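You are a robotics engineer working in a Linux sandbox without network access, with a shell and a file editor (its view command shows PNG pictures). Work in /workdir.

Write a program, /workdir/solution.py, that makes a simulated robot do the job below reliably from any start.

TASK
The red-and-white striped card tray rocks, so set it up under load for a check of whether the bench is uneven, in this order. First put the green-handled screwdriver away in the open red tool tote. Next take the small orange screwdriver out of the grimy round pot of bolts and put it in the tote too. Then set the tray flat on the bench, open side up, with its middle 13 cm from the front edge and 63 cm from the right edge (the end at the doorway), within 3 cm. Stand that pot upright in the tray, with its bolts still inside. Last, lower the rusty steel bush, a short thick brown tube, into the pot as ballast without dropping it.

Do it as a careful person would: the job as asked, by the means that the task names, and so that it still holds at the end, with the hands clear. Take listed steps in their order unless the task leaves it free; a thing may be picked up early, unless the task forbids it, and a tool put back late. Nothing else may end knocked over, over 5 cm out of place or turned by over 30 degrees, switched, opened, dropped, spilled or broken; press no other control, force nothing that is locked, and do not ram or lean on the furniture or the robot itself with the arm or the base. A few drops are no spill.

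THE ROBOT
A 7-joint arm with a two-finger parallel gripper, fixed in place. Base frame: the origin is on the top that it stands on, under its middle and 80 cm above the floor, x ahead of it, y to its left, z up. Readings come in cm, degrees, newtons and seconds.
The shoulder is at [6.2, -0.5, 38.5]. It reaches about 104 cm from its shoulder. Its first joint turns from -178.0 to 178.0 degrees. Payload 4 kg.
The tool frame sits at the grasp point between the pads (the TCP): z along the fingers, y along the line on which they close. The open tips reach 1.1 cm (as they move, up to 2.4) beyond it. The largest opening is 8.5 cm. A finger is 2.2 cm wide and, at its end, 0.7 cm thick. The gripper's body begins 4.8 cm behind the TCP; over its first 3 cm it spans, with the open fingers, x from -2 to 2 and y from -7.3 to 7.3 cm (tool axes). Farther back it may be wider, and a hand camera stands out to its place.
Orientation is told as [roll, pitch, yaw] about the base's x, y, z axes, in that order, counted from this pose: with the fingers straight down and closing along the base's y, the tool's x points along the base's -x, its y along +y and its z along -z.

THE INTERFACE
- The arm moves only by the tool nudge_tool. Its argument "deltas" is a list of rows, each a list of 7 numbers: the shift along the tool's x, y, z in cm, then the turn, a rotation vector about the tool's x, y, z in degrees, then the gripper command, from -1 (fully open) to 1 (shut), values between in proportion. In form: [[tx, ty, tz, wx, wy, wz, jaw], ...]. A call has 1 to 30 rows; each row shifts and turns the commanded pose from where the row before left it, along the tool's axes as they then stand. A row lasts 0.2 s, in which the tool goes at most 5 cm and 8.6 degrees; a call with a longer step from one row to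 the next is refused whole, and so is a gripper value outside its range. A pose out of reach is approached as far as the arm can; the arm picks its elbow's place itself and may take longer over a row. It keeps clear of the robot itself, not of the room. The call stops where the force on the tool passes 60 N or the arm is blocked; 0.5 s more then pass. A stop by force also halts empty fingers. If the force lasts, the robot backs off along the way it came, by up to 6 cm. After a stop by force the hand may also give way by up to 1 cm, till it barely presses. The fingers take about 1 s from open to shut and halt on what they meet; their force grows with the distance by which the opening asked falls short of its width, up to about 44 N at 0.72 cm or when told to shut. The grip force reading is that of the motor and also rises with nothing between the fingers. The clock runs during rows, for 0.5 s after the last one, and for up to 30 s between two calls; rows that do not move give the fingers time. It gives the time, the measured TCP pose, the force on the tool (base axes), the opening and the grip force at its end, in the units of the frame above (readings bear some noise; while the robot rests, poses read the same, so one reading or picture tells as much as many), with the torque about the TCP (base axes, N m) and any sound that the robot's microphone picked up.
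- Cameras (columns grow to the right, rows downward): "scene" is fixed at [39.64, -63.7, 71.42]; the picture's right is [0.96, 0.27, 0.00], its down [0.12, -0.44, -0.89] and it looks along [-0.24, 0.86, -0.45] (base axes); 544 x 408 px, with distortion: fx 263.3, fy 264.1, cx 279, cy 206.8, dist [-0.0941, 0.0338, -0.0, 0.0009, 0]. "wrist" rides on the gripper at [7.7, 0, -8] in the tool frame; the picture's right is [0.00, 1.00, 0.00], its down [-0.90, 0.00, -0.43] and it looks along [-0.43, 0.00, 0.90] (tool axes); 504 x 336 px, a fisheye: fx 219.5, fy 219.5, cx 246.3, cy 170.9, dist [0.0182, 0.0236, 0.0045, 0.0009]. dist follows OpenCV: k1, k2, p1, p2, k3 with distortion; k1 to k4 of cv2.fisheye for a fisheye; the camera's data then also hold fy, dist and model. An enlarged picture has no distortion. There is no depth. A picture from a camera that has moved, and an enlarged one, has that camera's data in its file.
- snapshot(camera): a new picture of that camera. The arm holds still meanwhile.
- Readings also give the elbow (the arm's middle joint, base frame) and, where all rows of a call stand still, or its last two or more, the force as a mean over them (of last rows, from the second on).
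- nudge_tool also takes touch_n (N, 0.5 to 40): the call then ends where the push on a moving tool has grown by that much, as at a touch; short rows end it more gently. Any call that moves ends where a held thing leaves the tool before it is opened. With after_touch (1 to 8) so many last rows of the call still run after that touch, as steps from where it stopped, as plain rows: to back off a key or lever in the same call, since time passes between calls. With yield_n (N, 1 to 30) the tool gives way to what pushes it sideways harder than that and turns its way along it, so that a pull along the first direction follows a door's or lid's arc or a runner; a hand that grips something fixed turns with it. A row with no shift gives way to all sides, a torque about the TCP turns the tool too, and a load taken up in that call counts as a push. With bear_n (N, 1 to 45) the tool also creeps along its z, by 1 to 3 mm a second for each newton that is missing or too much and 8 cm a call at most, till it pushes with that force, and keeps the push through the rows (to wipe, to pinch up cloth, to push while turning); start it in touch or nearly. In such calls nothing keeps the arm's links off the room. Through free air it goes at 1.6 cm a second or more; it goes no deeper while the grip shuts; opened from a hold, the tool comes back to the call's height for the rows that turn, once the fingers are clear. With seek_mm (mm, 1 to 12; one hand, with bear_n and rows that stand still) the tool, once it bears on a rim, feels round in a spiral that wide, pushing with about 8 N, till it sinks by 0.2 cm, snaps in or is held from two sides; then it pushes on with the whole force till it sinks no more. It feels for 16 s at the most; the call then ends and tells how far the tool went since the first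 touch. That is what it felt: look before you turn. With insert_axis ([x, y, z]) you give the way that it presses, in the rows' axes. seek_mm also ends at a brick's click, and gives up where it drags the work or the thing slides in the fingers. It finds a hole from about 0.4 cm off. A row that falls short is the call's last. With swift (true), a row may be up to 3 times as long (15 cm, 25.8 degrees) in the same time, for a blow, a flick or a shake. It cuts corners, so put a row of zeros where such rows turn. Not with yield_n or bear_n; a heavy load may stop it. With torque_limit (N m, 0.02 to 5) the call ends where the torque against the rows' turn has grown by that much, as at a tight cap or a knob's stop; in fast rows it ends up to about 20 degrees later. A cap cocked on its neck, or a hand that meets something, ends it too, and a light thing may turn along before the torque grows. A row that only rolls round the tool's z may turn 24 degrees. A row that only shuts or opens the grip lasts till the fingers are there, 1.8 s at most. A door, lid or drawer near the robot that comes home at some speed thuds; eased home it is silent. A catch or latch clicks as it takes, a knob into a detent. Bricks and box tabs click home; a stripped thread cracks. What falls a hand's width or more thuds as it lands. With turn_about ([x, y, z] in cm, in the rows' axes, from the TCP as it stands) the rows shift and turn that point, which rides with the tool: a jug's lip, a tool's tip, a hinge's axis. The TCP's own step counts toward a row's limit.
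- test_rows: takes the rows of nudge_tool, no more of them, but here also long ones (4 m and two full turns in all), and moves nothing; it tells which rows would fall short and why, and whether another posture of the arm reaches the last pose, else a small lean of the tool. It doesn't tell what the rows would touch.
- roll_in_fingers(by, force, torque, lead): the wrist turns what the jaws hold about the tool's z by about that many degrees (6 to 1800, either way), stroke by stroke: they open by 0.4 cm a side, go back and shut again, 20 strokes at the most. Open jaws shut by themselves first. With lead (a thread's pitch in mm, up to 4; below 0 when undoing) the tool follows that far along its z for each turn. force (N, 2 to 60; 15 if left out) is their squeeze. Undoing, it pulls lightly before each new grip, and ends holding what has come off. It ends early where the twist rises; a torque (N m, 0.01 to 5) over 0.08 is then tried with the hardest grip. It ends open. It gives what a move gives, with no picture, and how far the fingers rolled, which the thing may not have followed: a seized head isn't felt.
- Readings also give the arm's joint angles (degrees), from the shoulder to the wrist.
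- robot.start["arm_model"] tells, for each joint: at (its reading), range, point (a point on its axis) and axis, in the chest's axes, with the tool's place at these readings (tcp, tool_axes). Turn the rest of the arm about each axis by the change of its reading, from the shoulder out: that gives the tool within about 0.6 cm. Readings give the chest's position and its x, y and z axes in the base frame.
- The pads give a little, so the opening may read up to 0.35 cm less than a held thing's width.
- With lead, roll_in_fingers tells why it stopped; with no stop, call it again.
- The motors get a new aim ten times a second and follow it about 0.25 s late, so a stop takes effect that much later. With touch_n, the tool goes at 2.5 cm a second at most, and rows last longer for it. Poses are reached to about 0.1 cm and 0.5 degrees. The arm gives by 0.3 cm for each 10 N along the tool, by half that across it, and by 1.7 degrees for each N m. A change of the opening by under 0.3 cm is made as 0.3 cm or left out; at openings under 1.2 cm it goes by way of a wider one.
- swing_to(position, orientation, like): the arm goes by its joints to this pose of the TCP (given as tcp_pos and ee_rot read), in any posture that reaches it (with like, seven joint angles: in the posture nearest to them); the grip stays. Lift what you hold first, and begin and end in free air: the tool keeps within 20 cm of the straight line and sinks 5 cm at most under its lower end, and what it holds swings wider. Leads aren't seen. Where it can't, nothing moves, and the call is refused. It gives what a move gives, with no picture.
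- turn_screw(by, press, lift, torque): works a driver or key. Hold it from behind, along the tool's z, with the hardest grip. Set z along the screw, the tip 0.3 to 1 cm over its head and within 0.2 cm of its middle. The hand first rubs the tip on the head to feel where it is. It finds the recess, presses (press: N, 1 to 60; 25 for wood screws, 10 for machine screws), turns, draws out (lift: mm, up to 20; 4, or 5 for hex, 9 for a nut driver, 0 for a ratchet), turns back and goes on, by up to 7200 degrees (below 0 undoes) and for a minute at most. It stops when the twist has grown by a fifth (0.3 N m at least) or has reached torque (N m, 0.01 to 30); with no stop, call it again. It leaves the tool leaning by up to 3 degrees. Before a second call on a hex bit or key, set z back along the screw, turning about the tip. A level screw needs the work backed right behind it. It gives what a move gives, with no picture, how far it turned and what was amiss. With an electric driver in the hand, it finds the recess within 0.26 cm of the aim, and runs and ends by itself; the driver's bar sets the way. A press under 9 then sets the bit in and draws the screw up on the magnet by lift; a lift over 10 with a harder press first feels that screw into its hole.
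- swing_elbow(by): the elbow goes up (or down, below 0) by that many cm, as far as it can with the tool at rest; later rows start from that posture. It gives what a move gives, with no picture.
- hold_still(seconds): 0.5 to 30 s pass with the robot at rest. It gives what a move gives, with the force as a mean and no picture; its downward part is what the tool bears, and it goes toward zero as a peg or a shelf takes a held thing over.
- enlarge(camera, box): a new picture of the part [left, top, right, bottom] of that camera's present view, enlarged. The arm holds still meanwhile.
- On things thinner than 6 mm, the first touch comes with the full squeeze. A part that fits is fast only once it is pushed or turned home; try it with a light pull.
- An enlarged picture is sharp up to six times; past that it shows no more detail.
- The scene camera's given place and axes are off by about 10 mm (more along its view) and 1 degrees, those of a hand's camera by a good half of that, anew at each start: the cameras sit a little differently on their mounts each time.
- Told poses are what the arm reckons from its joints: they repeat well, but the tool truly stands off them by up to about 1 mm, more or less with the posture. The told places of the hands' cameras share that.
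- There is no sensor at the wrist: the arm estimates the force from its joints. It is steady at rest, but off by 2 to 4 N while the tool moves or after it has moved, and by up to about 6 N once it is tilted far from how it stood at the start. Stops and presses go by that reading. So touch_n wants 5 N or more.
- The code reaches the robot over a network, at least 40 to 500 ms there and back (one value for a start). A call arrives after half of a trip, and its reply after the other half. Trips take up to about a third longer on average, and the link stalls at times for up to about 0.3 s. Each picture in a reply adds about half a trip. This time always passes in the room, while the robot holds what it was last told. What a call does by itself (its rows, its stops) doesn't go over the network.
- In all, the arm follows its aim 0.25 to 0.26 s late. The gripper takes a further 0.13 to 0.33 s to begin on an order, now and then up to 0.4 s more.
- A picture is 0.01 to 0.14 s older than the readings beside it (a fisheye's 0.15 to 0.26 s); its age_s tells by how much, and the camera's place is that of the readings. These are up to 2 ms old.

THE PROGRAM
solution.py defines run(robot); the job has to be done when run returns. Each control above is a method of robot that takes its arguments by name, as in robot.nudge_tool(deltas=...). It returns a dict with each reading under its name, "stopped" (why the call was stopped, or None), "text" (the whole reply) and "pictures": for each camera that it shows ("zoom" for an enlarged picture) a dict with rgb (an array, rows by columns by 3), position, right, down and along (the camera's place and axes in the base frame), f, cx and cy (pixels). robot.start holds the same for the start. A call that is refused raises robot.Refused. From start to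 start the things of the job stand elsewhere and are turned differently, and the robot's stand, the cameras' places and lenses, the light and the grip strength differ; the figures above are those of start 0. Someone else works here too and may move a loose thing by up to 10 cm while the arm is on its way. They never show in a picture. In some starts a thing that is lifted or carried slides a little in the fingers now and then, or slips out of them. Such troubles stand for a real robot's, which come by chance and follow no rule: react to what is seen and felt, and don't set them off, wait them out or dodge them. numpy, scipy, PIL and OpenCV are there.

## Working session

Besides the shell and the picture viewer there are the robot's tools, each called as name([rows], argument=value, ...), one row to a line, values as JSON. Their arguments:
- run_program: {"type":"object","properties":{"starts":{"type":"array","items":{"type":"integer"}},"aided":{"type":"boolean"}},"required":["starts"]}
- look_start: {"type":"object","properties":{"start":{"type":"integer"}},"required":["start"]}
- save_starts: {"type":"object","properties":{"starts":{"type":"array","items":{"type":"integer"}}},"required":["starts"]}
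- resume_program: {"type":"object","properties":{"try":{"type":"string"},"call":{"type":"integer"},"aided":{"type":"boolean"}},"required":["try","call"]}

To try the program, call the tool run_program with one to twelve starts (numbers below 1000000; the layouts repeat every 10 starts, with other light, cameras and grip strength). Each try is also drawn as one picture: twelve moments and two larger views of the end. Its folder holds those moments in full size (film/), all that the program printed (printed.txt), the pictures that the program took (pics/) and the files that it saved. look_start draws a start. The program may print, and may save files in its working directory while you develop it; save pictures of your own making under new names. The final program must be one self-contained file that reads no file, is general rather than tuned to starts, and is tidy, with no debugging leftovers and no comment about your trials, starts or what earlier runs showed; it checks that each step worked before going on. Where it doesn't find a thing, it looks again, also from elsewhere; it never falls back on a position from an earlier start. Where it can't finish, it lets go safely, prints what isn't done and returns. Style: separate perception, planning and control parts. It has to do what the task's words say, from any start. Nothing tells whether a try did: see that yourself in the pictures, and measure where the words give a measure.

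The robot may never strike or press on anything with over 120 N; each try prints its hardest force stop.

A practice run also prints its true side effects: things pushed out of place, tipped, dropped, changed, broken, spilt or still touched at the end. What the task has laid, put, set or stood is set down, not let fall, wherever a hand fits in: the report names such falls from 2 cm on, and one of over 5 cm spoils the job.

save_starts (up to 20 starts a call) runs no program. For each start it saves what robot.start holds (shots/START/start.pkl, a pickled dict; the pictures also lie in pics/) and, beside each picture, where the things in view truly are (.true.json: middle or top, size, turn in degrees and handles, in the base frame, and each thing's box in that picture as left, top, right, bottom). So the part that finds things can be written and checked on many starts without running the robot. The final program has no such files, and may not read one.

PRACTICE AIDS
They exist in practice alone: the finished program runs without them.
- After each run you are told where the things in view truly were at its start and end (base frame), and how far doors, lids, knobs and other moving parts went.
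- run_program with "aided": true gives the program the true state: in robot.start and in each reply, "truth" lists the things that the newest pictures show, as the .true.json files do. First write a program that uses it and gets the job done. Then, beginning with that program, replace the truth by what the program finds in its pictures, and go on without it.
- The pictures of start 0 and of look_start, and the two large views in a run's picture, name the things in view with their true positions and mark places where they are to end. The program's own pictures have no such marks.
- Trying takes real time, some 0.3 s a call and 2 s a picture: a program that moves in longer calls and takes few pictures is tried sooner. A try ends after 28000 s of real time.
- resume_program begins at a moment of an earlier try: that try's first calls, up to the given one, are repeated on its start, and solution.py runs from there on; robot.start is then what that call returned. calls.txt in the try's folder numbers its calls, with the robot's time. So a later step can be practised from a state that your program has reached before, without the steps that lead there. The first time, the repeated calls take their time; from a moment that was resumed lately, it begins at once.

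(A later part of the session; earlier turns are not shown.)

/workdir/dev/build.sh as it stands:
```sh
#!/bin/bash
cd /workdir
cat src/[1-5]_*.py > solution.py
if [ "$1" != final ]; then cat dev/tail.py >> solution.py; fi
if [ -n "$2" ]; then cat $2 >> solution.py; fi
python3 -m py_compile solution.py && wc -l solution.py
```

View /workdir/runs/031_start14/film.png

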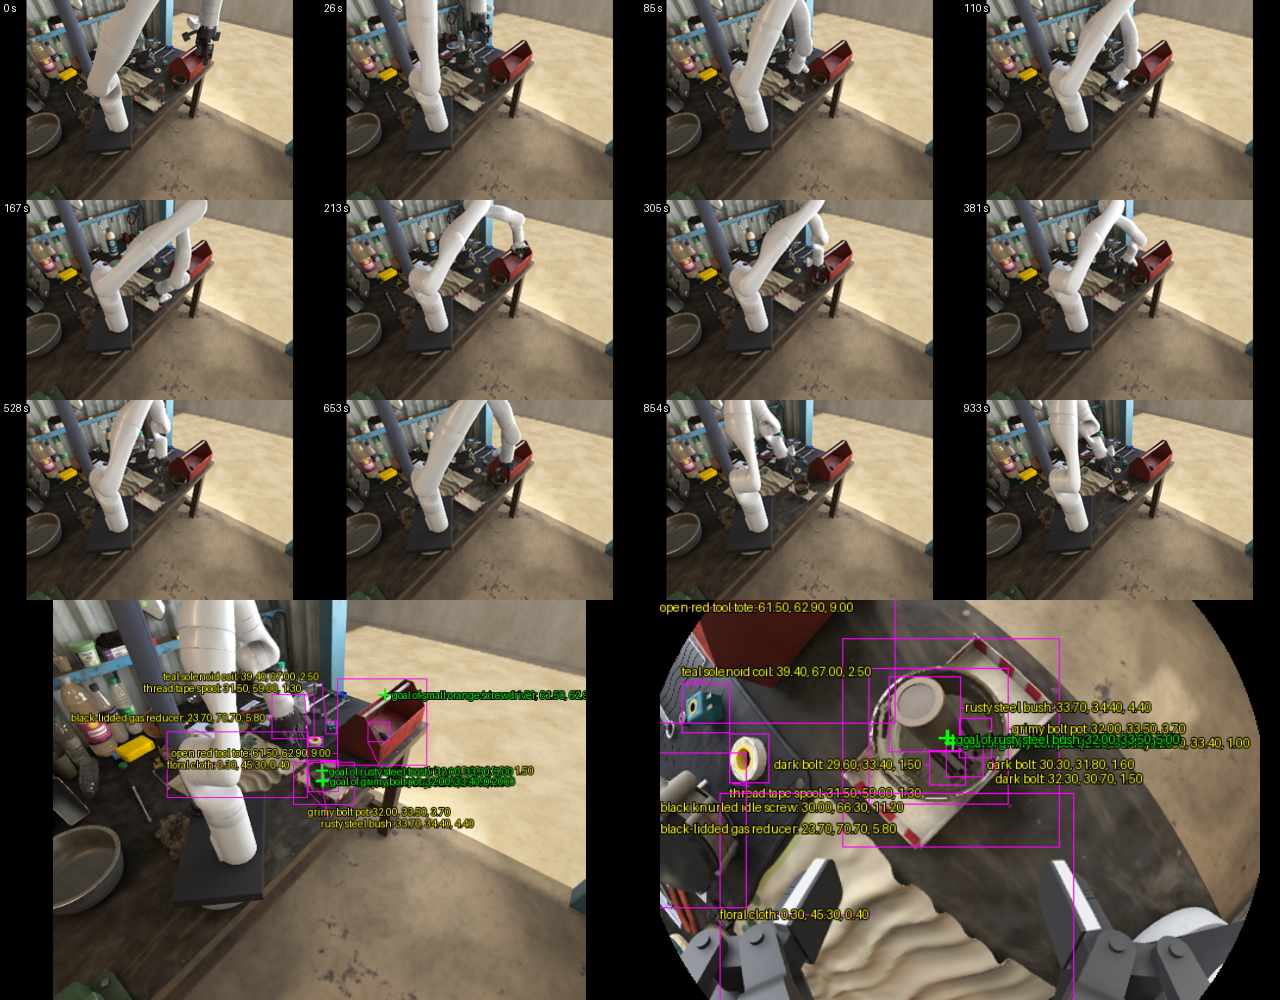

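```bash
cd /workdir; cp -r src dev/old/src_f; cat src/2_perception.py
```

```text
# =====================================================================================
# PERCEPTION: pictures in, poses out
# =====================================================================================

@dataclass
class Sighting:
    at: np.ndarray  # the thing's frame
    edges: float  # how well the outline lies on edges in the pictures, up to 1
    colour: float  # how much of the thing has its colours, up to 1
    seen: float  # the share of the outline that is in view

    @property
    def pose(self):
        return pose_of(self.at)

    @property
    def score(self):
        return self.edges + 0.5 * self.colour


class View:
    """An enlarged (so undistorted) picture of the hand's camera, and where it was taken from."""

    def __init__(self, picture, tool, opening, mount, gains):
        self.raw, self.focal = picture["rgb"], float(picture["f"])
        self.centre = np.array([picture["cx"], picture["cy"]], float)
        self.told_eye = np.array(picture["position"], float)
        self.told_axes = Rotation.from_matrix(
            np.column_stack([picture["right"], picture["down"], picture["along"]])).as_matrix()
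        self.screens = [carried(tool, part) for part in Hand.finger_parts(opening) + Hand.body_parts()[:2]]
        self.set_gains(gains)
        self.set_mount(mount)

    def set_gains(self, gains):
        """Correct the picture's brightness and colour cast."""
        self.rgb, self.cache = np.minimum(self.raw * gains, 255).astype(np.float32), {}

    def set_mount(self, mount):
        """Correct the told pose by the camera's shift and turn on its mount."""
        self.eye = self.told_eye + self.told_axes @ mount[:3]
        self.axes = self.told_axes @ Rotation.from_rotvec(mount[3:], degrees=True).as_matrix()
        self.cache.pop("clear", None)

    def hide_behind(self, points):
        """Leave out the part of the picture that a convex thing hides."""
        self.screens.append(points)
        self.cache.pop("clear", None)

    def project(self, points):
        local = (points - self.eye) @ self.axes
        return self.centre + self.focal * local[..., :2] / np.maximum(local[..., 2:], 0.5)

    def rays(self, pixels):
        return unit(np.insert((pixels - self.centre) / self.focal, 2, 1.0, axis=-1) @ self.axes.T)

    def on_level(self, pixels, z):
        """Where the rays through these pixels meet the level z."""
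        rays = self.rays(np.asarray(pixels, float))
        return self.eye + rays * (z - self.eye[2]) / np.minimum(rays[..., 2:], -0.05)

    def sample(self, image, pixels):
        """Values of an image at an (n, m, 2) array of pixels; 0 outside of it."""
        pixels = np.ascontiguousarray(pixels, np.float32)
        return cv2.remap(image, pixels, None, cv2.INTER_LINEAR, borderMode=cv2.BORDER_CONSTANT)

    def cached(self, key, make):
        if key not in self.cache:
            self.cache[key] = make()
        return self.cache[key]

    def clear(self):
        """1 where the hand doesn't hide the room, else 0."""
        def make():
            mask = np.ones(self.rgb.shape[:2], np.uint8)
            for screen in self.screens:
                cv2.fillConvexPoly(mask, cv2.convexHull(np.round(self.project(screen)).astype(np.int32)), 0)
            return cv2.erode(mask, np.ones((7, 7), np.uint8)).astype(np.float32)
        return self.cached("clear", make)

    def edge_field(self, blur, sharp):
        """Edge directions as double-angle vectors, their length levelling off or (sharp) not."""
        def make():
            image = cv2.GaussianBlur(np.sqrt(self.rgb / 255), (0, 0), blur)
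            dx, dy = (cv2.Sobel(image, cv2.CV_32F, i, 1 - i) * (blur + 0.4) * 2.5 / 8 for i in (1, 0))
            xx, yy, xy = (dx * dx).mean(axis=2), (dy * dy).mean(axis=2), (dx * dy).mean(axis=2)
            power = xx + yy
            weight = (power + 0.02 ** 2) ** -0.75 if sharp else 1 / (power + 0.025 ** 2)
            return np.dstack([(xx - yy) * weight, 2 * xy * weight])
        return self.cached(("edges", blur, sharp), make)

    def edge_support(self, points, tangents, blur_cm, sharp=False):
        """How strongly an edge runs through each point along its tangent, and whether it is in view."""
        pixels = self.project(points)
        way = unit(self.project(points + 0.05 * tangents) - pixels)
        blur = blur_cm * self.focal / np.linalg.norm(points[len(points) // 2, 0] - self.eye)
        blur = min((0.7, 1.0, 1.5, 2.2, 3.3, 5.0, 7.5), key=lambda b: abs(np.log(b / blur)))
        field = self.sample(self.edge_field(blur, sharp), pixels)
        support = field[..., 0] * (way[..., 1] ** 2 - way[..., 0] ** 2) - field[..., 1] * 2 * way.prod(axis=-1)
        return support, self.sample(self.clear(), pixels)

    def colour(self, name):
        return self.cached(name, lambda: colour_map(self.rgb, name))

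    def colour_at(self, name, points):
        pixels = self.project(points)
        return self.sample(self.colour(name), pixels), self.sample(self.clear(), pixels)


def ramp(value, low, high):
    return np.clip((value - low) / (high - low), 0, 1)


def colour_map(rgb, name):
    """How much each pixel has the named colour, from 0 to 1; for "light", how bright it is."""
    r, g, b = cv2.split(cv2.GaussianBlur(rgb, (0, 0), 0.8) + 3.0)
    if name == "red":
        return ramp(r / np.maximum(g, b), 1.2, 1.5) * ramp(b / g, 0.66, 0.78)
    if name == "green":
        return ramp(g / r, 1.04, 1.2) * ramp(g / b, 1.02, 1.15)
    if name == "orange":
        return ramp(r / g, 1.5, 1.75) * ramp(g / b, 1.15, 1.3) * ramp(r, 90, 130)
    if name == "grey":
        return ramp(b / r, 0.72, 0.86) * ramp(g, 170, 130)
    if name == "cream":
        return ramp(g, 85, 125) * ramp(r / g, 1.3, 1.2)
    if name == "brown":
        return ramp(r / b, 1.12, 1.28) * ramp(r / g, 1.5, 1.35) * ramp(g, 40, 62) * ramp(g, 150, 120)
    if name == "dark":
        return ramp(g, 105, 75)
    if name == "stripes":
        near = np.ones((15, 15), np.uint8)
        red = ramp(r / np.maximum(g, b), 1.3, 1.7) * ramp(r, 60, 90)
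        return cv2.dilate(red, near) * cv2.dilate(colour_map(rgb, "cream"), near)
    return g


def blobs(view, colour, min_area):
    """Pixel lists of the patches of a colour, the largest first."""
    mask = (view.colour(colour) * view.clear() > 0.5).astype(np.uint8)
    count, labels, stats, _ = cv2.connectedComponentsWithStats(
        cv2.morphologyEx(mask, cv2.MORPH_CLOSE, np.ones((5, 5), np.uint8)))
    order = [i for i in 1 + np.argsort(-stats[1:count, cv2.CC_STAT_AREA]) if stats[i, cv2.CC_STAT_AREA] >= min_area]
    return [np.argwhere(labels == i)[:, ::-1].astype(float) for i in order[:8]]


# ---- the camera's mount

def image_features(view):
    grey = (255 * (cv2.cvtColor(view.raw, cv2.COLOR_RGB2GRAY) / 255.0) ** 0.6).astype(np.uint8)
    sift = cv2.SIFT_create(2500, contrastThreshold=0.01, enable_precise_upscale=True)
    keys, descriptors = sift.detectAndCompute(grey, view.clear().astype(np.uint8))
    if descriptors is None or len(keys) < 2:
        return None
    return np.array([k.pt for k in keys]), np.sqrt(descriptors / descriptors.sum(axis=1, keepdims=True))


def epipolar_error(a, b, pixels_a, pixels_b):
    """By how many pixels matched features miss being rays that meet."""
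    rays_a, rays_b, baseline = a.rays(pixels_a), b.rays(pixels_b), unit(b.eye - a.eye)
    plane_a, plane_b = np.cross(baseline, rays_a), np.cross(baseline, rays_b)
    scale = np.sqrt((plane_a ** 2).sum(axis=1) / b.focal ** 2 + (plane_b ** 2).sum(axis=1) / a.focal ** 2)
    return (plane_a * rays_b).sum(axis=1) / scale


def calibrate_mount(views):
    """The camera's offset on its mount that makes the views agree, and how many features then do."""
    features, matches = [image_features(view) for view in views], []
    for i, j in itertools.combinations(range(len(views)), 2):
        if features[i] is None or features[j] is None or np.linalg.norm(views[i].eye - views[j].eye) < 3:
            continue
        pairs = cv2.BFMatcher().knnMatch(features[i][1], features[j][1], k=2)
        good = [best for best, second in pairs if best.distance < 0.8 * second.distance]
        a, b = features[i][0][[m.queryIdx for m in good]], features[j][0][[m.trainIdx for m in good]]
        likely = np.abs(epipolar_error(views[i], views[j], a, b)) < 0.06 * views[i].focal
        if likely.sum() > 5:
            matches.append((views[i], views[j], a[likely], b[likely]))

    def residuals(mount):
        for view in views:
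            view.set_mount(mount)
        return np.concatenate([epipolar_error(*match) for match in matches] + [mount])

    mount = np.zeros(6)
    for scale in (4.0, 1.5, 0.5):
        mount = least_squares(residuals, mount, loss="cauchy", f_scale=scale).x
    return mount, int((np.abs(residuals(mount)[:-6]) < 1.0).sum())


# ---- fitting a shape to views

def edge_scores(shape, views, frames, blur_cm, sharp=False):
    """For each frame, the mean edge support of the shape's outline, and the share of it in view."""
    total, weight, whole = 0.0, 0.0, 0.0
    for view in views:
        points, tangents, shows = shape.outline(np.einsum("nji,nj->ni", frames[:, :3, :3], view.eye - frames[:, :3, 3]))
        tangents = tangents @ frames[:, :3, :3].swapaxes(1, 2)
        support, clear = view.edge_support(carried(frames, points), tangents, blur_cm, sharp)
        total = total + (support * clear * shows).sum(axis=1)
        weight = weight + (clear * shows).sum(axis=1)
        whole = np.maximum(whole, shows.sum(axis=1))
    return total / np.maximum(weight, 0.38 * shows.shape[1]), np.minimum(weight / (whole + 1e-6), 1.0)


def colour_scores(shape, views, frames):
    """For each frame, how well the shape's colours are there, as the geometric mean over them."""
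    score = 1.0
    for name, patch in shape.paint:
        samples = [view.colour_at(name, carried(frames, patch)) for view in views]
        total = sum((value * clear).sum(axis=1) for value, clear in samples)
        score = score * total / np.maximum(sum(clear.sum(axis=1) for _, clear in samples), 0.4 * len(patch))
    return score ** (1 / len(shape.paint))


def in_batches(score, poses):
    return np.concatenate([score(poses[i:i + 1500]) for i in range(0, len(poses), 1500)])


def match_scores(shape, views, frames, blur_cm):
    return in_batches(lambda f: edge_scores(shape, views, f, blur_cm)[0] + 0.5 * colour_scores(shape, views, f), frames)


def assess(shape, views, at):
    edges, seen = edge_scores(shape, views, at[None], 0.06)
    return Sighting(at, float(edges[0]), float(colour_scores(shape, views, at[None])[0]), float(seen[0]))


def climb(score, pose, free, step, finest, reach):
    """Pattern search over the free entries of a pose; a turn is scaled to move the far end by a step."""
    moves = np.zeros((3 ** len(free), 6))
    moves[:, free] = list(itertools.product((0, -1, 1), repeat=len(free)))
    moves[:, 3:] *= np.degrees(1 / reach)
    for _ in range(60):
        best = np.argmax(score(pose + step * moves))
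        pose = pose + step * moves[best]
        if best == 0:
            step /= 2
            if step < finest:
                break
    return pose


def refine(shape, views, pose, free, blur_cm=0.25, place=frame_of, doubt=lambda poses: 0.0):
    """Slide a pose onto the edges, from a coarse blur down to a fine one.

    place makes frames of poses, and doubt gives what unlikely poses lose of their score.
    """
    def coarse_scores(blur, poses):
        return match_scores(shape, views, place(poses), blur) - doubt(poses)

    def fine_scores(poses):
        frames = place(poses)
        edges = edge_scores(shape, views, frames, 0.04, True)[0]
        return edges + 0.1 * colour_scores(shape, views, frames) - 4 * doubt(poses)

    for blur in (0.6, 0.25, 0.1):
        if blur <= blur_cm:
            pose = climb(functools.partial(coarse_scores, blur), pose, free, blur, blur / 2, shape.reach)
    return assess(shape, views, place(climb(fine_scores, pose, free, 0.08, 0.01, shape.reach)))


def pose_grid(centre, radius, step, z, yaws=(0.0,), pitch=0.0):
    ticks = np.arange(-radius, radius + step / 2, step)
    grid = np.stack(np.meshgrid(ticks, ticks, [0.0], yaws, [pitch], [0.0]), axis=-1).reshape(-1, 6)
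    return grid[np.hypot(grid[:, X], grid[:, Y]) <= radius] + (centre[0], centre[1], z, 0, 0, 0)


def peaks(poses, scores, count, apart):
    """The best few poses that lie apart from each other."""
    found, scores = [], scores.copy()
    while len(found) < count and np.isfinite(scores).any():
        found.append(poses[np.argmax(scores)])
        scores[np.linalg.norm(poses[:, :2] - found[-1][:2], axis=1) < apart] = -np.inf
    return found


def best_of(sightings):
    return max(sightings, key=lambda s: s.score, default=None)


def with_colour(shape, views, poses, least):
    """The poses at which the shape's colours show well enough to look for its edges."""
    return poses[in_batches(lambda f: colour_scores(shape, views, f), frame_of(poses)) >= least]


def search_grid(shape, views, poses, free, blur_cm, least_colour):
    poses = with_colour(shape, views, poses, least_colour)
    if not len(poses):
        return None
    starts = peaks(poses, match_scores(shape, views, frame_of(poses), blur_cm), 4, 1.5)
    return best_of(refine(shape, views, pose, free, blur_cm) for pose in starts)


# ---- the things

def red_patch(view):
    """The middle of the largest red patch, taken to be at the height of the tote's walls, and its area."""
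    patches = blobs(view, "red", 200)
    if not patches:
        return None, 0.0
    points = view.on_level(patches[0], Tote.WALL)
    area = (np.linalg.norm(points - view.eye, axis=1) ** 2).sum() / view.focal ** 2
    return np.median(points, axis=0), area


def find_tote(views, centre, radius):
    poses = pose_grid(centre, radius, 1.5, 0.0, np.arange(-90.0, 90.0, 5.0))
    scores = in_batches(lambda f: colour_scores(TOTE, views, f), frame_of(poses))
    poses = poses[np.argsort(-scores)[:1500]]
    starts = peaks(poses, match_scores(TOTE, views, frame_of(poses), 0.6), 4, 2.0)
    tote = best_of(refine(TOTE, views, pose, [X, Y, YAW], 0.6) for pose in starts)
    if tote.at[:3, 0] @ tote.at[:3, 3] < 0:
        tote.at[:3, :2] *= -1  # its x is to point away from the robot
    return tote


def find_tray(views, centre, radius):
    spots = pose_grid(centre, radius, 1.0, 0.0)
    stripes = [view.on_level(np.argwhere(view.colour("stripes") > 0.5)[::20, ::-1], 1.1) for view in views]
    near = sum((np.linalg.norm(spots[:, None, :2] - s[None, :, :2], axis=2) < Tray.reach).sum(axis=1) for s in stripes)
    spots = spots[np.argsort(-near)[:700]]
    poses = np.vstack([spots + yaw * np.eye(6)[YAW] for yaw in np.arange(-90.0, 90.0, 5.0)])
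    tray = search_grid(TRAY, views, poses, [X, Y, YAW], 0.6, 0.2)
    if tray is None:
        return None
    starts = [np.r_[to_base(tray.pose, (0, shift * Tray.SKEW, 0)), tray.pose[YAW] + half_turn, 0, 0]
              for shift, half_turn in ((0, 0), (-1, 0), (1, 0), (0, 180), (1, 180), (2, 180))]
    return best_of(refine(TRAY, views, start, [X, Y, YAW], 0.1) for start in starts)


def find_pot(views, centre, radius):
    """Find the rim, then how high it is and, where that is too high for a pot that stands, how it leans."""
    def from_rim(poses):
        return frame_of(poses) @ frame(-Pot.HEIGHT * UP, np.eye(3))

    poses = np.vstack([pose_grid(centre, radius, 0.35, z) for z in (0.2, 1.2)])
    rough = search_grid(POT, views, poses, [X, Y, Z], 0.25, 0.35)
    if rough is None:
        return None
    poses = np.vstack([pose_grid(rough.pose, 0.8, 0.08, z) for z in np.arange(0.0, 2.5, 0.15)])
    scores = in_batches(lambda f: edge_scores(POT, views, f, 0.06)[0], frame_of(poses))
    level = refine(POT, views, poses[np.argmax(scores)], [X, Y, Z], 0.0)
    if level.pose[Z] < Tray.FLOOR + 0.45:
        return level
    leaning = refine(POT, views, level.pose + Pot.HEIGHT * np.eye(6)[Z], [X, Y, Z, PITCH, ROLL], 0.25, from_rim)
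    return leaning if leaning.edges > level.edges + 0.04 else level


def find_bolts(views, pot):
    """The poses of the bolts that lie on the pot's floor. Each is tried with its head at either end."""
    poses = pose_grid(pot, 3.4, 0.2, pot[Z] + Pot.FLOOR + 0.45, np.arange(0.0, 360.0, 8.0), 90.0)
    scores, bolts = in_batches(lambda f: edge_scores(BOLT, views, f, 0.1)[0], frame_of(poses)), []
    while scores.max() > 0.28:
        rough = poses[np.argmax(scores)]
        scores[BOLT.distance(to_local(rough, poses[:, :3])) < 0.8] = 0.0
        starts = [rough + np.r_[shift * heading(rough[YAW]), half_turn, 0, 0]
                  for shift in (-0.6, 0.0, 0.6) for half_turn in (0, 180)]
        bolts.append(best_of(refine(BOLT, views, start, [X, Y, Z, YAW], 0.1) for start in starts))
    return [bolt.pose for bolt in bolts if bolt.edges > 0.4]


def find_standing_bush(views, centre, radius):
    return search_grid(BUSH, views, pose_grid(centre, radius, 0.3, 3.4), [X, Y, Z], 0.1, 0.25)


def find_lying_bush(views, centre, radius):
    poses = pose_grid(centre, radius, 0.6, 2.1, np.arange(-90.0, 90.0, 12.0), 90.0)
    sighting = search_grid(BUSH, views, poses, [X, Y, Z, YAW], 0.25, 0.25)
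    return sighting if sighting is not None and abs(sighting.pose[Z] - 2.5) < 0.9 else None


def find_bush_in_pot(views, pot):
    """On the bolts the bush may stand, lean or lie; None where it isn't there."""
    leans = [(np.arange(0.0, 360.0, 15 / np.sin(np.radians(pitch))), pitch) for pitch in np.arange(8.0, 90.0, 15.0)]
    poses = np.vstack([pose_grid(pot, 3.0, 0.5, pot[Z] + z, *lean) for lean in leans for z in (2.8, 3.7, 4.6)])
    sighting = search_grid(BUSH, views, poses, [X, Y, Z, YAW, PITCH], 0.25, 0.25)
    return sighting if sighting is not None and sighting.edges > 0.45 and sighting.seen > 0.9 else None


def meeting_point(eyes, rays):
    """The point nearest to some rays, and its largest distance from them."""
    across = np.eye(3) - rays[:, :, None] * rays[:, None, :]
    point = np.linalg.solve(across.sum(axis=0) + 1e-9 * np.eye(3), np.einsum("nij,nj->i", across, eyes))
    return point, np.linalg.norm(np.einsum("nij,nj->ni", across, point - eyes), axis=1).max()


def colour_spots(views, colour, areas, centre, radius):
    """Points at which two views see a patch of that colour and size (in cm^2), best agreeing first."""
    rays = []
    for view in views:
        per_cm2 = (view.focal / np.linalg.norm(view.eye - np.r_[centre[:2], 2.0])) ** 2
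        patches = [p for p in blobs(view, colour, 0.5 * areas[0] * per_cm2) if len(p) < 2 * areas[1] * per_cm2]
        rays.append([view.rays(patch.mean(axis=0)) for patch in patches])
    spots = []
    for i, j in itertools.combinations(range(len(views)), 2):
        for pair in itertools.product(rays[i], rays[j]):
            point, miss = meeting_point(np.array([views[i].eye, views[j].eye]), np.array(pair))
            if miss < 1.5 and -3 < point[2] < 14 and np.linalg.norm(point[:2] - centre[:2]) < radius:
                spots.append(np.r_[point[:2], max(point[2], 0.8), miss])
    spots = np.array(spots).reshape(-1, 4)
    return [spot[:3] for spot in peaks(spots, -spots[:, 3], 5, 1.5)]


def find_screwdriver(shape, views, centre, radius):
    """Find the coloured part in two views, then the way in which the rest points."""
    colour, patch = shape.paint[0]
    area = np.ptp(patch[:, 2]) * 2 * shape.radius
    turns = np.array(list(itertools.product(np.arange(0.0, 360.0, 4.0), np.arange(62.0, 146.0, 6.0), [0.0])))
    sightings = []
    for spot in colour_spots(views, colour, (0.5 * area, 1.5 * area), centre, radius):
        poses = np.hstack([np.zeros_like(turns), turns])
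        ways = axes_of(poses)[:, :, 2]
        poses[:, :3] = spot - patch[:, 2].mean() * ways
        poses = poses[poses[:, Z] + shape.sections[-1][1] * ways[:, 2] > -2.0]
        scores = match_scores(shape, views, frame_of(poses), 0.25)
        for _ in range(2):
            start = poses[np.argmax(scores)]
            scores[np.abs(wrap(poses[:, YAW] - start[YAW])) < 30] = -np.inf
            sightings.append(refine(shape, views, start, [X, Y, Z, YAW, PITCH]))
    return best_of(sightings)


def find(shape, views, centre, radius):
    """The best sighting of a thing within a radius of a place, or None where none is convincing."""
    finders = {TOTE: [find_tote], TRAY: [find_tray], POT: [find_pot], BUSH: [find_standing_bush, find_lying_bush]}
    for finder in finders.get(shape, [functools.partial(find_screwdriver, shape)]):
        sighting = finder(views, centre, radius)
        if convincing(shape, sighting) and sighting.seen > 0.9 and sighting.pose[Z] > -1.0:
            return sighting
    return None


def convincing(shape, sighting):
    edges, colour = {TOTE: (0.55, 0.3), TRAY: (0.45, 0.25), POT: (0.55, 0.4), BUSH: (0.55, 0.3),
                     GREEN: (0.4, 0.55), ORANGE: (0.3, 0.5)}[shape]
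    return sighting is not None and sighting.edges > edges and sighting.colour > colour and sighting.seen > 0.3


def find_again(shape, view, pose, radius):
    """Where one view shows a thing that is still at a pose, or has been pushed along the bench from it."""
    if shape in (TOTE, TRAY):
        free, blur, shifts = [X, Y, YAW], 0.6, pose_grid((0, 0), radius, 1.0, 0.0, np.arange(-30.0, 31.0, 5.0))
    else:
        free, blur, shifts = [X, Y], 0.25, pose_grid((0, 0), radius, 0.5, 0.0)
    stayed, moved = refine(shape, [view], pose, free, 0.1), search_grid(shape, [view], pose + shifts, free, blur, 0.1)
    return moved if moved is not None and moved.score > stayed.score + 0.08 else stayed


def find_in_hand(shape, view, tool, in_hand, opening):
    """Where a held thing is, given that it can only slide and turn between the pads and sag a little."""
    pads = backed_off(tool, 1.0 - Hand.tip(opening))
    from_pads = np.linalg.inv(pads) @ tool @ in_hand

    def place(slides):
        return pads @ frame_of(slides) @ from_pads

    def doubt(slides):
        return 0.05 * np.linalg.norm(slides * (1, 3, 1, 0, 0.1, 0.1), axis=1)

    steps = np.arange(-2.0, 2.1, 0.4)
    slides = np.array(list(itertools.product(steps, [0], steps, [0], np.arange(-28, 29, 4), [0])), float)
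    starts = [np.zeros(6), slides[np.argmax(match_scores(shape, [view], place(slides), 0.1) - doubt(slides))]]
    firm, slid = (refine(shape, [view], start, [X, Y, Z, PITCH, ROLL], 0.1, place, doubt) for start in starts)
    return slid if slid.score > firm.score + 0.1 else firm


# ---- the bench

@dataclass
class Bench:
    corner: np.ndarray  # where the front edge meets the right edge
    azimuth: float  # along the front edge, towards the right

    def point(self, from_right, from_front):
        return (self.corner - np.multiply.outer(from_right, heading(self.azimuth))
                + np.multiply.outer(from_front, heading(self.azimuth + 90)))

    def measure(self, points):
        """Distances from the right edge and from the front edge."""
        offset = points - self.corner
        return -offset @ heading(self.azimuth), offset @ heading(self.azimuth + 90)


def border_scores(views, lines, span, blur_cm, sharp=False):
    """How well lines (x, y, 0, azimuth, ...) are borders with the dark top to the left and the floor to the right."""
    ways, left = heading(lines[:, YAW])[:, None], heading(lines[:, YAW] + 90)[:, None]
    points = lines[:, None, :3] + span[:, None] * ways
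    total, weight = 0.0, 0.0
    for view in views:
        support, clear = view.edge_support(points, np.broadcast_to(ways, points.shape), blur_cm, sharp)
        top, top_clear = view.colour_at("light", points + 0.8 * left)
        floor, floor_clear = np.moveaxis([view.colour_at("light", points - d * left) for d in (1.5, 5.0, 10.0)], 1, 0)
        lighter = ramp(floor / (top + 1.0), 1.2, 1.7) * floor_clear
        contrast = lighter.sum(axis=0) / np.maximum(floor_clear.sum(axis=0), 1)
        total, weight = total + (clear * top_clear * contrast * support).sum(axis=1), weight + clear.sum(axis=1)
    return total / np.maximum(weight, len(span))


def find_border(views, lines, span, free):
    line = lines[np.argmax(in_batches(lambda p: border_scores(views, p, span, 0.6), lines))]
    for blur, sharp in ((0.25, False), (0.08, True)):
        line = climb(lambda p: border_scores(views, p, span, blur, sharp), line, free, 2 * blur, blur / 4, np.ptp(span))
    return line, float(border_scores(views, line[None], span, 0.25)[0])


def find_bench(views, tote):
    """The bench's front right corner. The robot and the tote both stand on the bench, the tote further right."""
    for view in views:
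        view.hide_behind(to_base(tote, np.vstack([TOTE.edges[0], TOTE.edges[0] * (1, 1, 0)])))
    middle, rough = 0.6 * tote[:3], azimuth_of(tote)
    lines = np.array([np.r_[middle + d * heading(rough + 90), rough + a, 0, 0]
                      for d in np.arange(-40.0, 0.0, 0.6) for a in np.arange(-30.0, 30.0, 0.8)])
    front, front_score = find_border(views, lines, np.linspace(-40, 50, 61), [X, Y, YAW])
    lines = np.array([np.r_[front[:3] + d * heading(front[YAW]), front[YAW] + 90, 0, 0]
                      for d in np.arange(20.0, 110.0, 0.4)])
    right, right_score = find_border(views, lines, np.linspace(0.5, 55, 50), [X, Y])
    along = (right[:3] - front[:3]) @ heading(front[YAW])
    return Bench(front[:3] + along * heading(front[YAW]), front[YAW]), min(front_score, right_score)


def colour_balance(views, bench):
    """The gains that give the bench's top, in views from above, the colour that the colour maps count on."""
    points = bench.point(*np.meshgrid(np.linspace(45, 85, 41), np.linspace(2, 22, 21)))
    colours = [view.sample(view.raw, view.project(points))[view.sample(view.clear(), view.project(points)) > 0.9]
               for view in views]
    colours = np.vstack(colours)
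    low, high = np.percentile(colours.sum(axis=1), (20, 60))  # the things on the bench are lighter
    return (53.0, 47.5, 40.0) / colours[(low <= colours.sum(axis=1)) & (colours.sum(axis=1) <= high)].mean(axis=0)
```

```bash
cd /workdir; awk 'length>120' src/*.py; dev/build.sh final; python3 -m pyflakes solution.py 2>&1 | head; grep -n -i "start [0-9]\|trial\|debug\|_log\|pickle\|open(" solution.py; md5sum solution.py; cp solution.py dev/old/final_1.py
```

```text
1928 solution.py
python3.13: No module named pyflakes
872a821a373f3f08370137b75e3dc535  solution.py
```

run_program(starts=[3000,3001,3002,3003,3004,3005,3006,3007,3008,3009])

```text
start 3000: the program ran to its end; ended at 540 s after 309 calls; force stops 0; side effects: none; picture: runs/032_start3000/film.png
truly, at the start (base frame, cm): green screwdriver middle [15.9, 23.0, 2.5], turned 135.0 degrees; open red tool tote middle [64.5, 65.7, 9.0], turned 53.0 degrees; small orange screwdriver middle [45.4, 38.2, 3.1], turned 60.0 degrees; striped card tray middle [23.0, 15.9, 1.1], turned 135.0 degrees; bench front strip top [32.5, 33.9, 0.0], turned 45.0 degrees; grimy bolt pot middle [45.3, 38.2, 3.3], turned 45.0 degrees; striped card tray top [23.0, 15.9, 0.2], turned 135.0 degrees; rusty steel bush middle [20.6, 32.7, 3.3], turned 156.0 degrees
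truly, at the end (base frame, cm): green screwdriver middle [63.9, 64.9, 1.5], turned 112.0 degrees; open red tool tote middle [64.5, 65.7, 9.0], turned 53.0 degrees; small orange screwdriver middle [57.5, 59.3, 0.9], turned 74.0 degrees; striped card tray middle [32.2, 33.7, 1.0], turned 135.0 degrees; bench front strip top [32.5, 33.9, 0.0], turned 45.0 degrees; grimy bolt pot middle [32.3, 33.3, 3.7], turned 45.0 degrees; striped card tray top [32.2, 33.7, 0.2], turned 135.0 degrees; rusty steel bush middle [30.6, 31.6, 5.6], turned 157.0 degrees; dark bolt middle [31.2, 34.6, 1.6], turned 42.0 degrees; dark bolt middle [31.2, 32.3, 1.5], turned 49.0 degrees; dark bolt middle [32.8, 31.3, 1.6], turned 45.0 degrees; thread tape spool middle [31.5, 59.0, 1.3], turned 55.0 degrees; black knurled idle screw middle [30.0, 66.3, 11.2], turned -57.0 degrees; teal solenoid coil middle [39.4, 67.0, 2.5], turned 10.0 degrees; black-lidded gas reducer middle [23.7, 70.7, 5.8], turned -57.0 degrees; floral cloth middle [0.3, 45.3, 0.4], its own corners [[-1.2, 17.6, 0.1], [26.9, 48.1, 0.1], [2.6, 72.3, 0.1], [-26.3, 41.2, 0.1]], 84% lying open
The job is done.

start 3001: the program ran to its end; ended at 453 s after 268 calls; force stops 0; side effects: none; picture: runs/032_start3001/film.png
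truly, at the start (base frame, cm): green screwdriver middle [42.4, 9.4, 2.5], turned 90.0 degrees; open red tool tote middle [88.0, 1.0, 9.0], turned 0.0 degrees; small orange screwdriver middle [59.1, -5.0, 3.1], turned 15.0 degrees; striped card tray middle [42.4, -0.6, 1.1], turned 90.0 degrees; bench front strip top [47.0, 1.0, 0.0], turned 0.0 degrees; grimy bolt pot middle [59.0, -5.0, 3.3], turned 0.0 degrees; striped card tray top [42.4, -0.6, 0.2], turned 90.0 degrees; rusty steel bush middle [61.0, 5.5, 3.3], turned 165.0 degrees; black knurled idle screw middle [68.0, 25.7, 11.2], turned -102.0 degrees; black-lidded gas reducer middle [66.7, 33.3, 5.8], turned -102.0 degrees; thread tape spool middle [64.0, 19.5, 1.3], turned 10.0 degrees; dark bolt middle [57.5, -5.0, 1.2], turned 4.0 degrees; dark bolt middle [57.9, -6.8, 1.2], turned 0.0 degrees; teal solenoid coil middle [75.2, 19.5, 2.5], turned -35.0 degrees
truly, at the end (base frame, cm): green screwdriver middle [86.0, 0.9, 1.5], turned 62.0 degrees; open red tool tote middle [88.0, 1.0, 9.0], turned 0.0 degrees; striped card tray middle [47.1, 1.0, 1.0], turned 90.0 degrees; bench front strip top [47.0, 1.0, 0.0], turned 0.0 degrees; grimy bolt pot middle [47.1, 1.1, 3.7], turned 0.0 degrees; striped card tray top [47.1, 1.0, 0.2], turned 90.0 degrees; rusty steel bush middle [44.8, 1.2, 5.6], turned 164.0 degrees; dark bolt middle [46.1, -0.7, 1.6], turned 0.0 degrees; dark bolt middle [45.7, 1.2, 1.5], turned 4.0 degrees; dark bolt middle [47.3, 2.8, 1.6], turned -3.0 degrees; thread tape spool middle [64.0, 19.5, 1.3], turned 10.0 degrees; black-lidded gas reducer middle [66.7, 33.3, 5.8], turned -102.0 degrees; floral cloth middle [32.2, 31.8, 0.4], its own corners [[11.6, 13.4, 0.1], [53.0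, 14.9, 0.1], [53.0, 49.3, 0.1], [10.6, 47.7, 0.1]], 84% lying open
The job is done.

start 3002: the program ran to its end; ended at 475 s after 274 calls; force stops 0; side effects: none; picture: runs/032_start3002/film.png
truly, at the start (base frame, cm): green screwdriver middle [14.3, 25.7, 2.5], turned 135.0 degrees; open red tool tote middle [61.5, 62.9, 9.0], turned 45.0 degrees; small orange screwdriver middle [45.3, 38.2, 3.1], turned 60.0 degrees; striped card tray middle [21.4, 18.6, 1.1], turned 135.0 degrees; bench front strip top [32.5, 33.9, 0.0], turned 45.0 degrees; grimy bolt pot middle [45.3, 38.2, 3.3], turned 45.0 degrees; striped card tray top [21.4, 18.6, 0.2], turned 135.0 degrees; rusty steel bush middle [31.7, 47.5, 3.3], turned -135.0 degrees; black knurled idle screw middle [30.0, 66.3, 11.2], turned -57.0 degrees
truly, at the end (base frame, cm): green screwdriver middle [60.6, 61.8, 1.5], turned 106.0 degrees; open red tool tote middle [61.5, 62.9, 9.0], turned 45.0 degrees; striped card tray middle [31.8, 33.9, 1.0], turned 134.0 degrees; bench front strip top [32.5, 33.9, 0.0], turned 45.0 degrees; grimy bolt pot middle [31.8, 33.5, 3.7], turned 46.0 degrees; striped card tray top [31.8, 33.9, 0.2], turned 134.0 degrees; rusty steel bush middle [29.9, 31.7, 5.5], turned -135.0 degrees; dark bolt middle [30.7, 34.7, 1.7], turned 43.0 degrees; dark bolt middle [30.7, 32.4, 1.5], turned 49.0 degrees; dark bolt middle [32.3, 31.4, 1.6], turned 46.0 degrees; thread tape spool middle [31.5, 59.0, 1.3], turned 55.0 degrees; black-lidded gas reducer middle [23.7, 70.7, 5.8], turned -57.0 degrees; teal solenoid coil middle [39.3, 67.0, 2.5], turned 10.0 degrees; floral cloth middle [0.3, 45.3, 0.4], its own corners [[-1.3, 17.6, 0.1], [26.9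, 48.1, 0.1], [2.6, 72.3, 0.1], [-26.3, 41.2, 0.1]], 84% lying open
The job is done.

start 3003: the program ran to its end; ended at 552 s after 315 calls; force stops 0; side effects: none; picture: runs/032_start3003/film.png
truly, at the start (base frame, cm): green screwdriver middle [29.9, 5.8, 2.5], turned 90.0 degrees; open red tool tote middle [88.0, 1.0, 9.0], turned 0.0 degrees; small orange screwdriver middle [59.1, -5.0, 3.1], turned 15.0 degrees; striped card tray middle [29.9, -4.2, 1.1], turned 90.0 degrees; bench front strip top [47.0, 1.0, 0.0], turned 0.0 degrees; grimy bolt pot middle [59.0, -5.0, 3.3], turned 0.0 degrees; striped card tray top [29.9, -4.2, 0.2], turned 90.0 degrees; rusty steel bush middle [43.6, -3.7, 3.3], turned 136.0 degrees
truly, at the end (base frame, cm): green screwdriver middle [86.1, 1.3, 1.5], turned 61.0 degrees; open red tool tote middle [88.0, 1.0, 9.0], turned 0.0 degrees; striped card tray middle [47.1, 1.4, 1.0], turned 90.0 degrees; bench front strip top [47.0, 1.0, 0.0], turned 0.0 degrees; grimy bolt pot middle [47.2, 1.6, 3.7], turned -3.0 degrees; striped card tray top [47.1, 1.4, 0.2], turned 90.0 degrees; rusty steel bush middle [44.6, 2.0, 5.5], turned 137.0 degrees; dark bolt middle [46.2, -0.2, 1.6], turned -2.0 degrees; dark bolt middle [47.5, 3.2, 1.6], turned -6.0 degrees; dark bolt middle [45.8, 1.7, 1.5], turned 1.0 degrees; thread tape spool middle [64.0, 19.5, 1.3], turned 10.0 degrees; teal solenoid coil middle [75.2, 19.5, 2.5], turned -35.0 degrees; black-lidded gas reducer middle [66.7, 33.3, 5.8], turned -102.0 degrees; floral cloth middle [32.2, 31.8, 0.4], its own corners [[11.6, 13.4, 0.1], [53.0, 14.9, 0.1], [53.0, 49.3, 0.1], [10.6, 47.7, 0.1]], 84% lying open
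The job is done.

start 3004: the program ran to its end; ended at 523 s after 309 calls; force stops 0; side effects: none; picture: runs/032_start3004/film.png
truly, at the start (base frame, cm): green screwdriver middle [14.8, 31.9, 2.5], turned 135.0 degrees; open red tool tote middle [61.5, 62.9, 9.0], turned 45.0 degrees; small orange screwdriver middle [45.4, 38.2, 3.1], turned 60.0 degrees; striped card tray middle [21.9, 24.8, 1.1], turned 135.0 degrees; bench front strip top [32.5, 33.9, 0.0], turned 45.0 degrees; grimy bolt pot middle [45.3, 38.2, 3.3], turned 45.0 degrees; striped card tray top [21.9, 24.8, 0.2], turned 135.0 degrees; rusty steel bush middle [31.9, 33.7, 3.3], turned 164.0 degrees
truly, at the end (base frame, cm): green screwdriver middle [60.4, 61.9, 1.5], turned 107.0 degrees; open red tool tote middle [61.5, 62.9, 9.0], turned 45.0 degrees; striped card tray middle [32.3, 33.5, 1.0], turned 135.0 degrees; bench front strip top [32.5, 33.9, 0.0], turned 45.0 degrees; grimy bolt pot middle [32.3, 33.2, 3.7], turned 45.0 degrees; striped card tray top [32.3, 33.5, 0.2], turned 135.0 degrees; rusty steel bush middle [30.6, 31.5, 5.6], turned 158.0 degrees; dark bolt middle [31.2, 34.6, 1.6], turned 42.0 degrees; dark bolt middle [31.2, 32.2, 1.5], turned 49.0 degrees; dark bolt middle [32.8, 31.2, 1.7], turned 45.0 degrees; thread tape spool middle [31.5, 59.0, 1.3], turned 55.0 degrees; teal solenoid coil middle [39.4, 67.0, 2.5], turned 10.0 degrees; black-lidded gas reducer middle [23.7, 70.7, 5.8], turned -57.0 degrees; floral cloth middle [0.3, 45.3, 0.4], its own corners [[-1.2, 17.6, 0.1], [26.9, 48.1, 0.1], [2.6, 72.3, 0.1], [-26.3, 41.2, 0.1]], 84% lying open
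The job is done.

start 3005: the program ran to its end; ended at 643 s after 305 calls; force stops 0; side effects: none; picture: runs/032_start3005/film.png
truly, at the start (base frame, cm): green screwdriver middle [33.2, 7.9, 2.5], turned 90.0 degrees; open red tool tote middle [93.2, -1.0, 9.0], turned 172.0 degrees; small orange screwdriver middle [59.1, -5.0, 3.1], turned 15.0 degrees; striped card tray middle [33.2, -2.1, 1.1], turned 90.0 degrees; bench front strip top [47.0, 1.0, 0.0], turned 0.0 degrees; grimy bolt pot middle [59.0, -5.0, 3.3], turned 0.0 degrees; striped card tray top [33.2, -2.1, 0.2], turned 90.0 degrees; rusty steel bush middle [44.6, 8.8, 3.3], turned 115.0 degrees; black knurled idle screw middle [68.0, 25.7, 11.2], turned -102.0 degrees
truly, at the end (base frame, cm): green screwdriver middle [91.4, -0.7, 1.5], turned 54.0 degrees; open red tool tote middle [93.2, -1.0, 9.0], turned 172.0 degrees; striped card tray middle [46.6, 0.9, 1.0], turned 90.0 degrees; bench front strip top [47.0, 1.0, 0.0], turned 0.0 degrees; grimy bolt pot middle [46.4, 0.8, 3.7], turned 0.0 degrees; striped card tray top [46.6, 0.9, 0.2], turned 90.0 degrees; rusty steel bush middle [44.0, 0.9, 5.6], turned 113.0 degrees; dark bolt middle [45.3, -0.9, 1.6], turned 0.0 degrees; dark bolt middle [44.8, 0.9, 1.5], turned 4.0 degrees; dark bolt middle [46.4, 2.6, 1.6], turned -3.0 degrees; thread tape spool middle [64.0, 19.5, 1.3], turned 10.0 degrees; black-lidded gas reducer middle [66.7, 33.3, 5.8], turned -102.0 degrees
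The job is done.

start 3006: the program ran to its end; ended at 450 s after 264 calls; force stops 0; side effects: none; picture: runs/032_start3006/film.png
truly, at the start (base frame, cm): green screwdriver middle [42.1, 5.5, 2.5], turned 90.0 degrees; open red tool tote middle [88.0, 1.0, 9.0], turned 0.0 degrees; small orange screwdriver middle [59.1, -5.0, 3.1], turned 15.0 degrees; striped card tray middle [42.1, -4.5, 1.1], turned 90.0 degrees; bench front strip top [47.0, 1.0, 0.0], turned 0.0 degrees; grimy bolt pot middle [59.0, -5.0, 3.3], turned 0.0 degrees; striped card tray top [42.1, -4.5, 0.2], turned 90.0 degrees; rusty steel bush middle [62.1, 7.9, 3.3], turned 150.0 degrees
truly, at the end (base frame, cm): green screwdriver middle [86.1, 1.2, 1.5], turned 62.0 degrees; open red tool tote middle [88.0, 1.0, 9.0], turned 0.0 degrees; striped card tray middle [46.9, 1.3, 1.0], turned 90.0 degrees; bench front strip top [47.0, 1.0, 0.0], turned 0.0 degrees; grimy bolt pot middle [47.0, 1.4, 3.7], turned 2.0 degrees; striped card tray top [46.9, 1.3, 0.2], turned 90.0 degrees; rusty steel bush middle [44.4, 1.5, 5.5], turned 157.0 degrees; dark bolt middle [47.2, 3.1, 1.6], turned -1.0 degrees; dark bolt middle [45.5, 1.3, 1.5], turned 6.0 degrees; dark bolt middle [46.1, -0.5, 1.6], turned 2.0 degrees; thread tape spool middle [64.0, 19.5, 1.3], turned 10.0 degrees; black-lidded gas reducer middle [66.7, 33.3, 5.8], turned -102.0 degrees; teal solenoid coil middle [75.2, 19.5, 2.5], turned -35.0 degrees; floral cloth middle [32.2, 31.8, 0.4], its own corners [[11.6, 13.4, 0.1], [53.0, 14.9, 0.1], [53.0, 49.3, 0.1], [10.6, 47.7, 0.1]], 84% lying open
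The job is done.

start 3007: the program ran to its end; ended at 606 s after 307 calls; force stops 0; side effects: none; picture: runs/032_start3007/film.png
truly, at the start (base frame, cm): green screwdriver middle [16.2, 23.9, 2.5], turned 135.0 degrees; open red tool tote middle [61.5, 62.9, 9.0], turned 45.0 degrees; small orange screwdriver middle [45.3, 38.2, 3.1], turned 60.0 degrees; striped card tray middle [23.3, 16.8, 1.1], turned 135.0 degrees; grimy bolt pot middle [45.3, 38.2, 3.3], turned 45.0 degrees; striped card tray top [23.3, 16.8, 0.2], turned 135.0 degrees; rusty steel bush middle [32.0, 34.9, 3.3], turned 87.0 degrees
truly, at the end (base frame, cm): green screwdriver middle [60.6, 61.8, 1.5], turned 106.0 degrees; open red tool tote middle [61.5, 62.9, 9.0], turned 45.0 degrees; small orange screwdriver middle [54.5, 57.3, 0.9], turned 60.0 degrees; striped card tray middle [32.1, 33.6, 1.0], turned 135.0 degrees; bench front strip top [32.5, 33.9, 0.0], turned 45.0 degrees; grimy bolt pot middle [32.1, 33.3, 3.7], turned 45.0 degrees; striped card tray top [32.1, 33.6, 0.2], turned 135.0 degrees; rusty steel bush middle [30.4, 31.5, 5.6], turned 82.0 degrees; dark bolt middle [30.9, 34.5, 1.6], turned 42.0 degrees; dark bolt middle [30.9, 32.2, 1.5], turned 49.0 degrees; dark bolt middle [32.5, 31.2, 1.6], turned 45.0 degrees; thread tape spool middle [31.5, 59.0, 1.3], turned 55.0 degrees; black knurled idle screw middle [30.0, 66.3, 11.2], turned -57.0 degrees; black-lidded gas reducer middle [23.7, 70.7, 5.8], turned -57.0 degrees; teal solenoid coil middle [39.3, 67.0, 2.5], turned 10.0 degrees; floral cloth middle [0.3, 45.3, 0.4], its own corners [[-1.3, 17.6, 0.1], [26.9, 48.1, 0.1], [2.6, 72.3, 0.1], [-26.3, 41.2, 0.1]], 84% lying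 open
The job is done.

start 3008: the program ran to its end; ended at 702 s after 335 calls; force stops 0; side effects: none; picture: runs/032_start3008/film.png
truly, at the start (base frame, cm): green screwdriver middle [30.5, 8.9, 2.5], turned 90.0 degrees; open red tool tote middle [83.0, 1.0, 9.0], turned 0.0 degrees; small orange screwdriver middle [54.1, -5.0, 3.1], turned 15.0 degrees; striped card tray middle [30.5, -1.1, 1.1], turned 90.0 degrees; bench front strip top [42.0, 1.0, 0.0], turned 0.0 degrees; grimy bolt pot middle [54.0, -5.0, 3.3], turned 0.0 degrees; striped card tray top [30.5, -1.1, 0.2], turned 90.0 degrees; rusty steel bush middle [48.5, 3.7, 3.3], turned 3.0 degrees; dark bolt middle [52.5, -5.0, 1.2], turned 4.0 degrees; dark bolt middle [54.1, -3.3, 1.2], turned -3.0 degrees; dark bolt middle [52.9, -6.8, 1.2], turned 0.0 degrees; black knurled idle screw middle [63.0, 25.7, 11.2], turned -102.0 degrees
truly, at the end (base frame, cm): green screwdriver middle [80.9, 1.3, 1.5], turned 64.0 degrees; open red tool tote middle [83.0, 1.0, 9.0], turned 0.0 degrees; small orange screwdriver middle [74.5, 1.7, 0.9], turned 9.0 degrees; striped card tray middle [42.6, 1.1, 1.0], turned 90.0 degrees; bench front strip top [42.0, 1.0, 0.0], turned 0.0 degrees; grimy bolt pot middle [42.6, 0.6, 3.7], turned 0.0 degrees; striped card tray top [42.6, 1.1, 0.2], turned 90.0 degrees; rusty steel bush middle [40.0, 0.8, 5.5], turned -3.0 degrees; dark bolt middle [41.5, -1.2, 1.7], turned 0.0 degrees; dark bolt middle [42.6, 2.3, 1.7], turned -3.0 degrees; dark bolt middle [41.1, 0.6, 1.5], turned 4.0 degrees; thread tape spool middle [59.0, 19.5, 1.3], turned 10.0 degrees; black knurled idle screw middle [63.0, 25.7, 11.2], turned -102.0 degrees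; teal solenoid coil middle [70.2, 19.5, 2.5], turned -35.0 degrees; black-lidded gas reducer middle [61.7, 33.3, 5.8], turned -102.0 degrees
Setback: the steel bush isn't where it was
The job is done.

start 3009: the program ran to its end; ended at 559 s after 295 calls; force stops 0; side effects: none; picture: runs/032_start3009/film.png
truly, at the start (base frame, cm): green screwdriver middle [40.6, 5.9, 2.5], turned 90.0 degrees; open red tool tote middle [94.7, -0.3, 9.0], turned 173.0 degrees; small orange screwdriver middle [59.1, -5.0, 3.1], turned 15.0 degrees; striped card tray middle [40.6, -4.1, 1.1], turned 90.0 degrees; bench front strip top [47.0, 1.0, 0.0], turned 0.0 degrees; grimy bolt pot middle [59.0, -5.0, 3.3], turned 0.0 degrees; striped card tray top [40.6, -4.1, 0.2], turned 90.0 degrees; rusty steel bush middle [56.1, 8.6, 3.3], turned -52.0 degrees
truly, at the end (base frame, cm): green screwdriver middle [92.9, -0.2, 1.5], turned 53.0 degrees; open red tool tote middle [94.7, -0.3, 9.0], turned 173.0 degrees; striped card tray middle [47.3, 1.0, 1.0], turned 90.0 degrees; bench front strip top [47.0, 1.0, 0.0], turned 0.0 degrees; grimy bolt pot middle [47.3, 1.1, 3.7], turned 1.0 degrees; striped card tray top [47.3, 1.0, 0.2], turned 90.0 degrees; rusty steel bush middle [44.8, 1.4, 5.5], turned -49.0 degrees; dark bolt middle [46.4, -0.7, 1.6], turned 1.0 degrees; dark bolt middle [45.9, 1.1, 1.5], turned 5.0 degrees; dark bolt middle [47.5, 2.8, 1.6], turned -2.0 degrees; thread tape spool middle [64.0, 19.5, 1.3], turned 10.0 degrees; teal solenoid coil middle [75.2, 19.5, 2.5], turned -35.0 degrees; black-lidded gas reducer middle [66.7, 33.3, 5.8], turned -102.0 degrees
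Setback: the steel bush isn't where it was
The job is done.
```

```bash
cd /workdir; ls runs/032_start3008 runs/032_start3008/pics | head -80; head -20 runs/032_start3008/calls.txt; cat runs/032_start3008/printed.txt
```

```text
runs/032_start3008:
calls.txt
film
film.png
pics
printed.txt
solution.py

runs/032_start3008/pics:
000_scene.json
000_scene.png
000_wrist.json
000_wrist.png
004_zoom.json
004_zoom.png
009_zoom.json
009_zoom.png
013_zoom.json
013_zoom.png
018_zoom.json
018_zoom.png
024_zoom.json
024_zoom.png
029_zoom.json
029_zoom.png
033_zoom.json
033_zoom.png
037_zoom.json
037_zoom.png
045_zoom.json
045_zoom.png
080_zoom.json
080_zoom.png
102_zoom.json
102_zoom.png
107_zoom.json
107_zoom.png
111_zoom.json
111_zoom.png
115_zoom.json
115_zoom.png
124_zoom.json
124_zoom.png
144_zoom.json
144_zoom.png
164_zoom.json
164_zoom.png
167_zoom.json
167_zoom.png
171_zoom.json
171_zoom.png
174_zoom.json
174_zoom.png
177_zoom.json
177_zoom.png
180_zoom.json
180_zoom.png
186_zoom.json
186_zoom.png
192_zoom.json
192_zoom.png
198_zoom.json
198_zoom.png
209_zoom.json
209_zoom.png
212_zoom.json
212_zoom.png
215_zoom.json
215_zoom.png
218_zoom.json
218_zoom.png
222_zoom.json
222_zoom.png
225_zoom.json
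225_zoom.png
233_zoom.json
233_zoom.png
240_zoom.json
240_zoom.png
246_zoom.json
1 7.9 s swing_to
2 9.3 s hold_still
3 9.9 s enlarge
4 14.7 s nudge_tool
5 16.4 s swing_elbow
6 17.8 s hold_still
7 18.2 s enlarge
8 23.0 s nudge_tool
9 24.5 s hold_still
10 24.9 s enlarge
11 28.7 s nudge_tool
12 30.5 s swing_elbow
13 32.1 s hold_still
14 32.7 s enlarge
15 37.6 s nudge_tool
16 41.3 s swing_elbow
17 42.8 s hold_still
18 43.2 s enlarge
19 46.4 s nudge_tool
20 48.0 s swing_elbow
Setback: the steel bush isn't where it was
The job is done.
```

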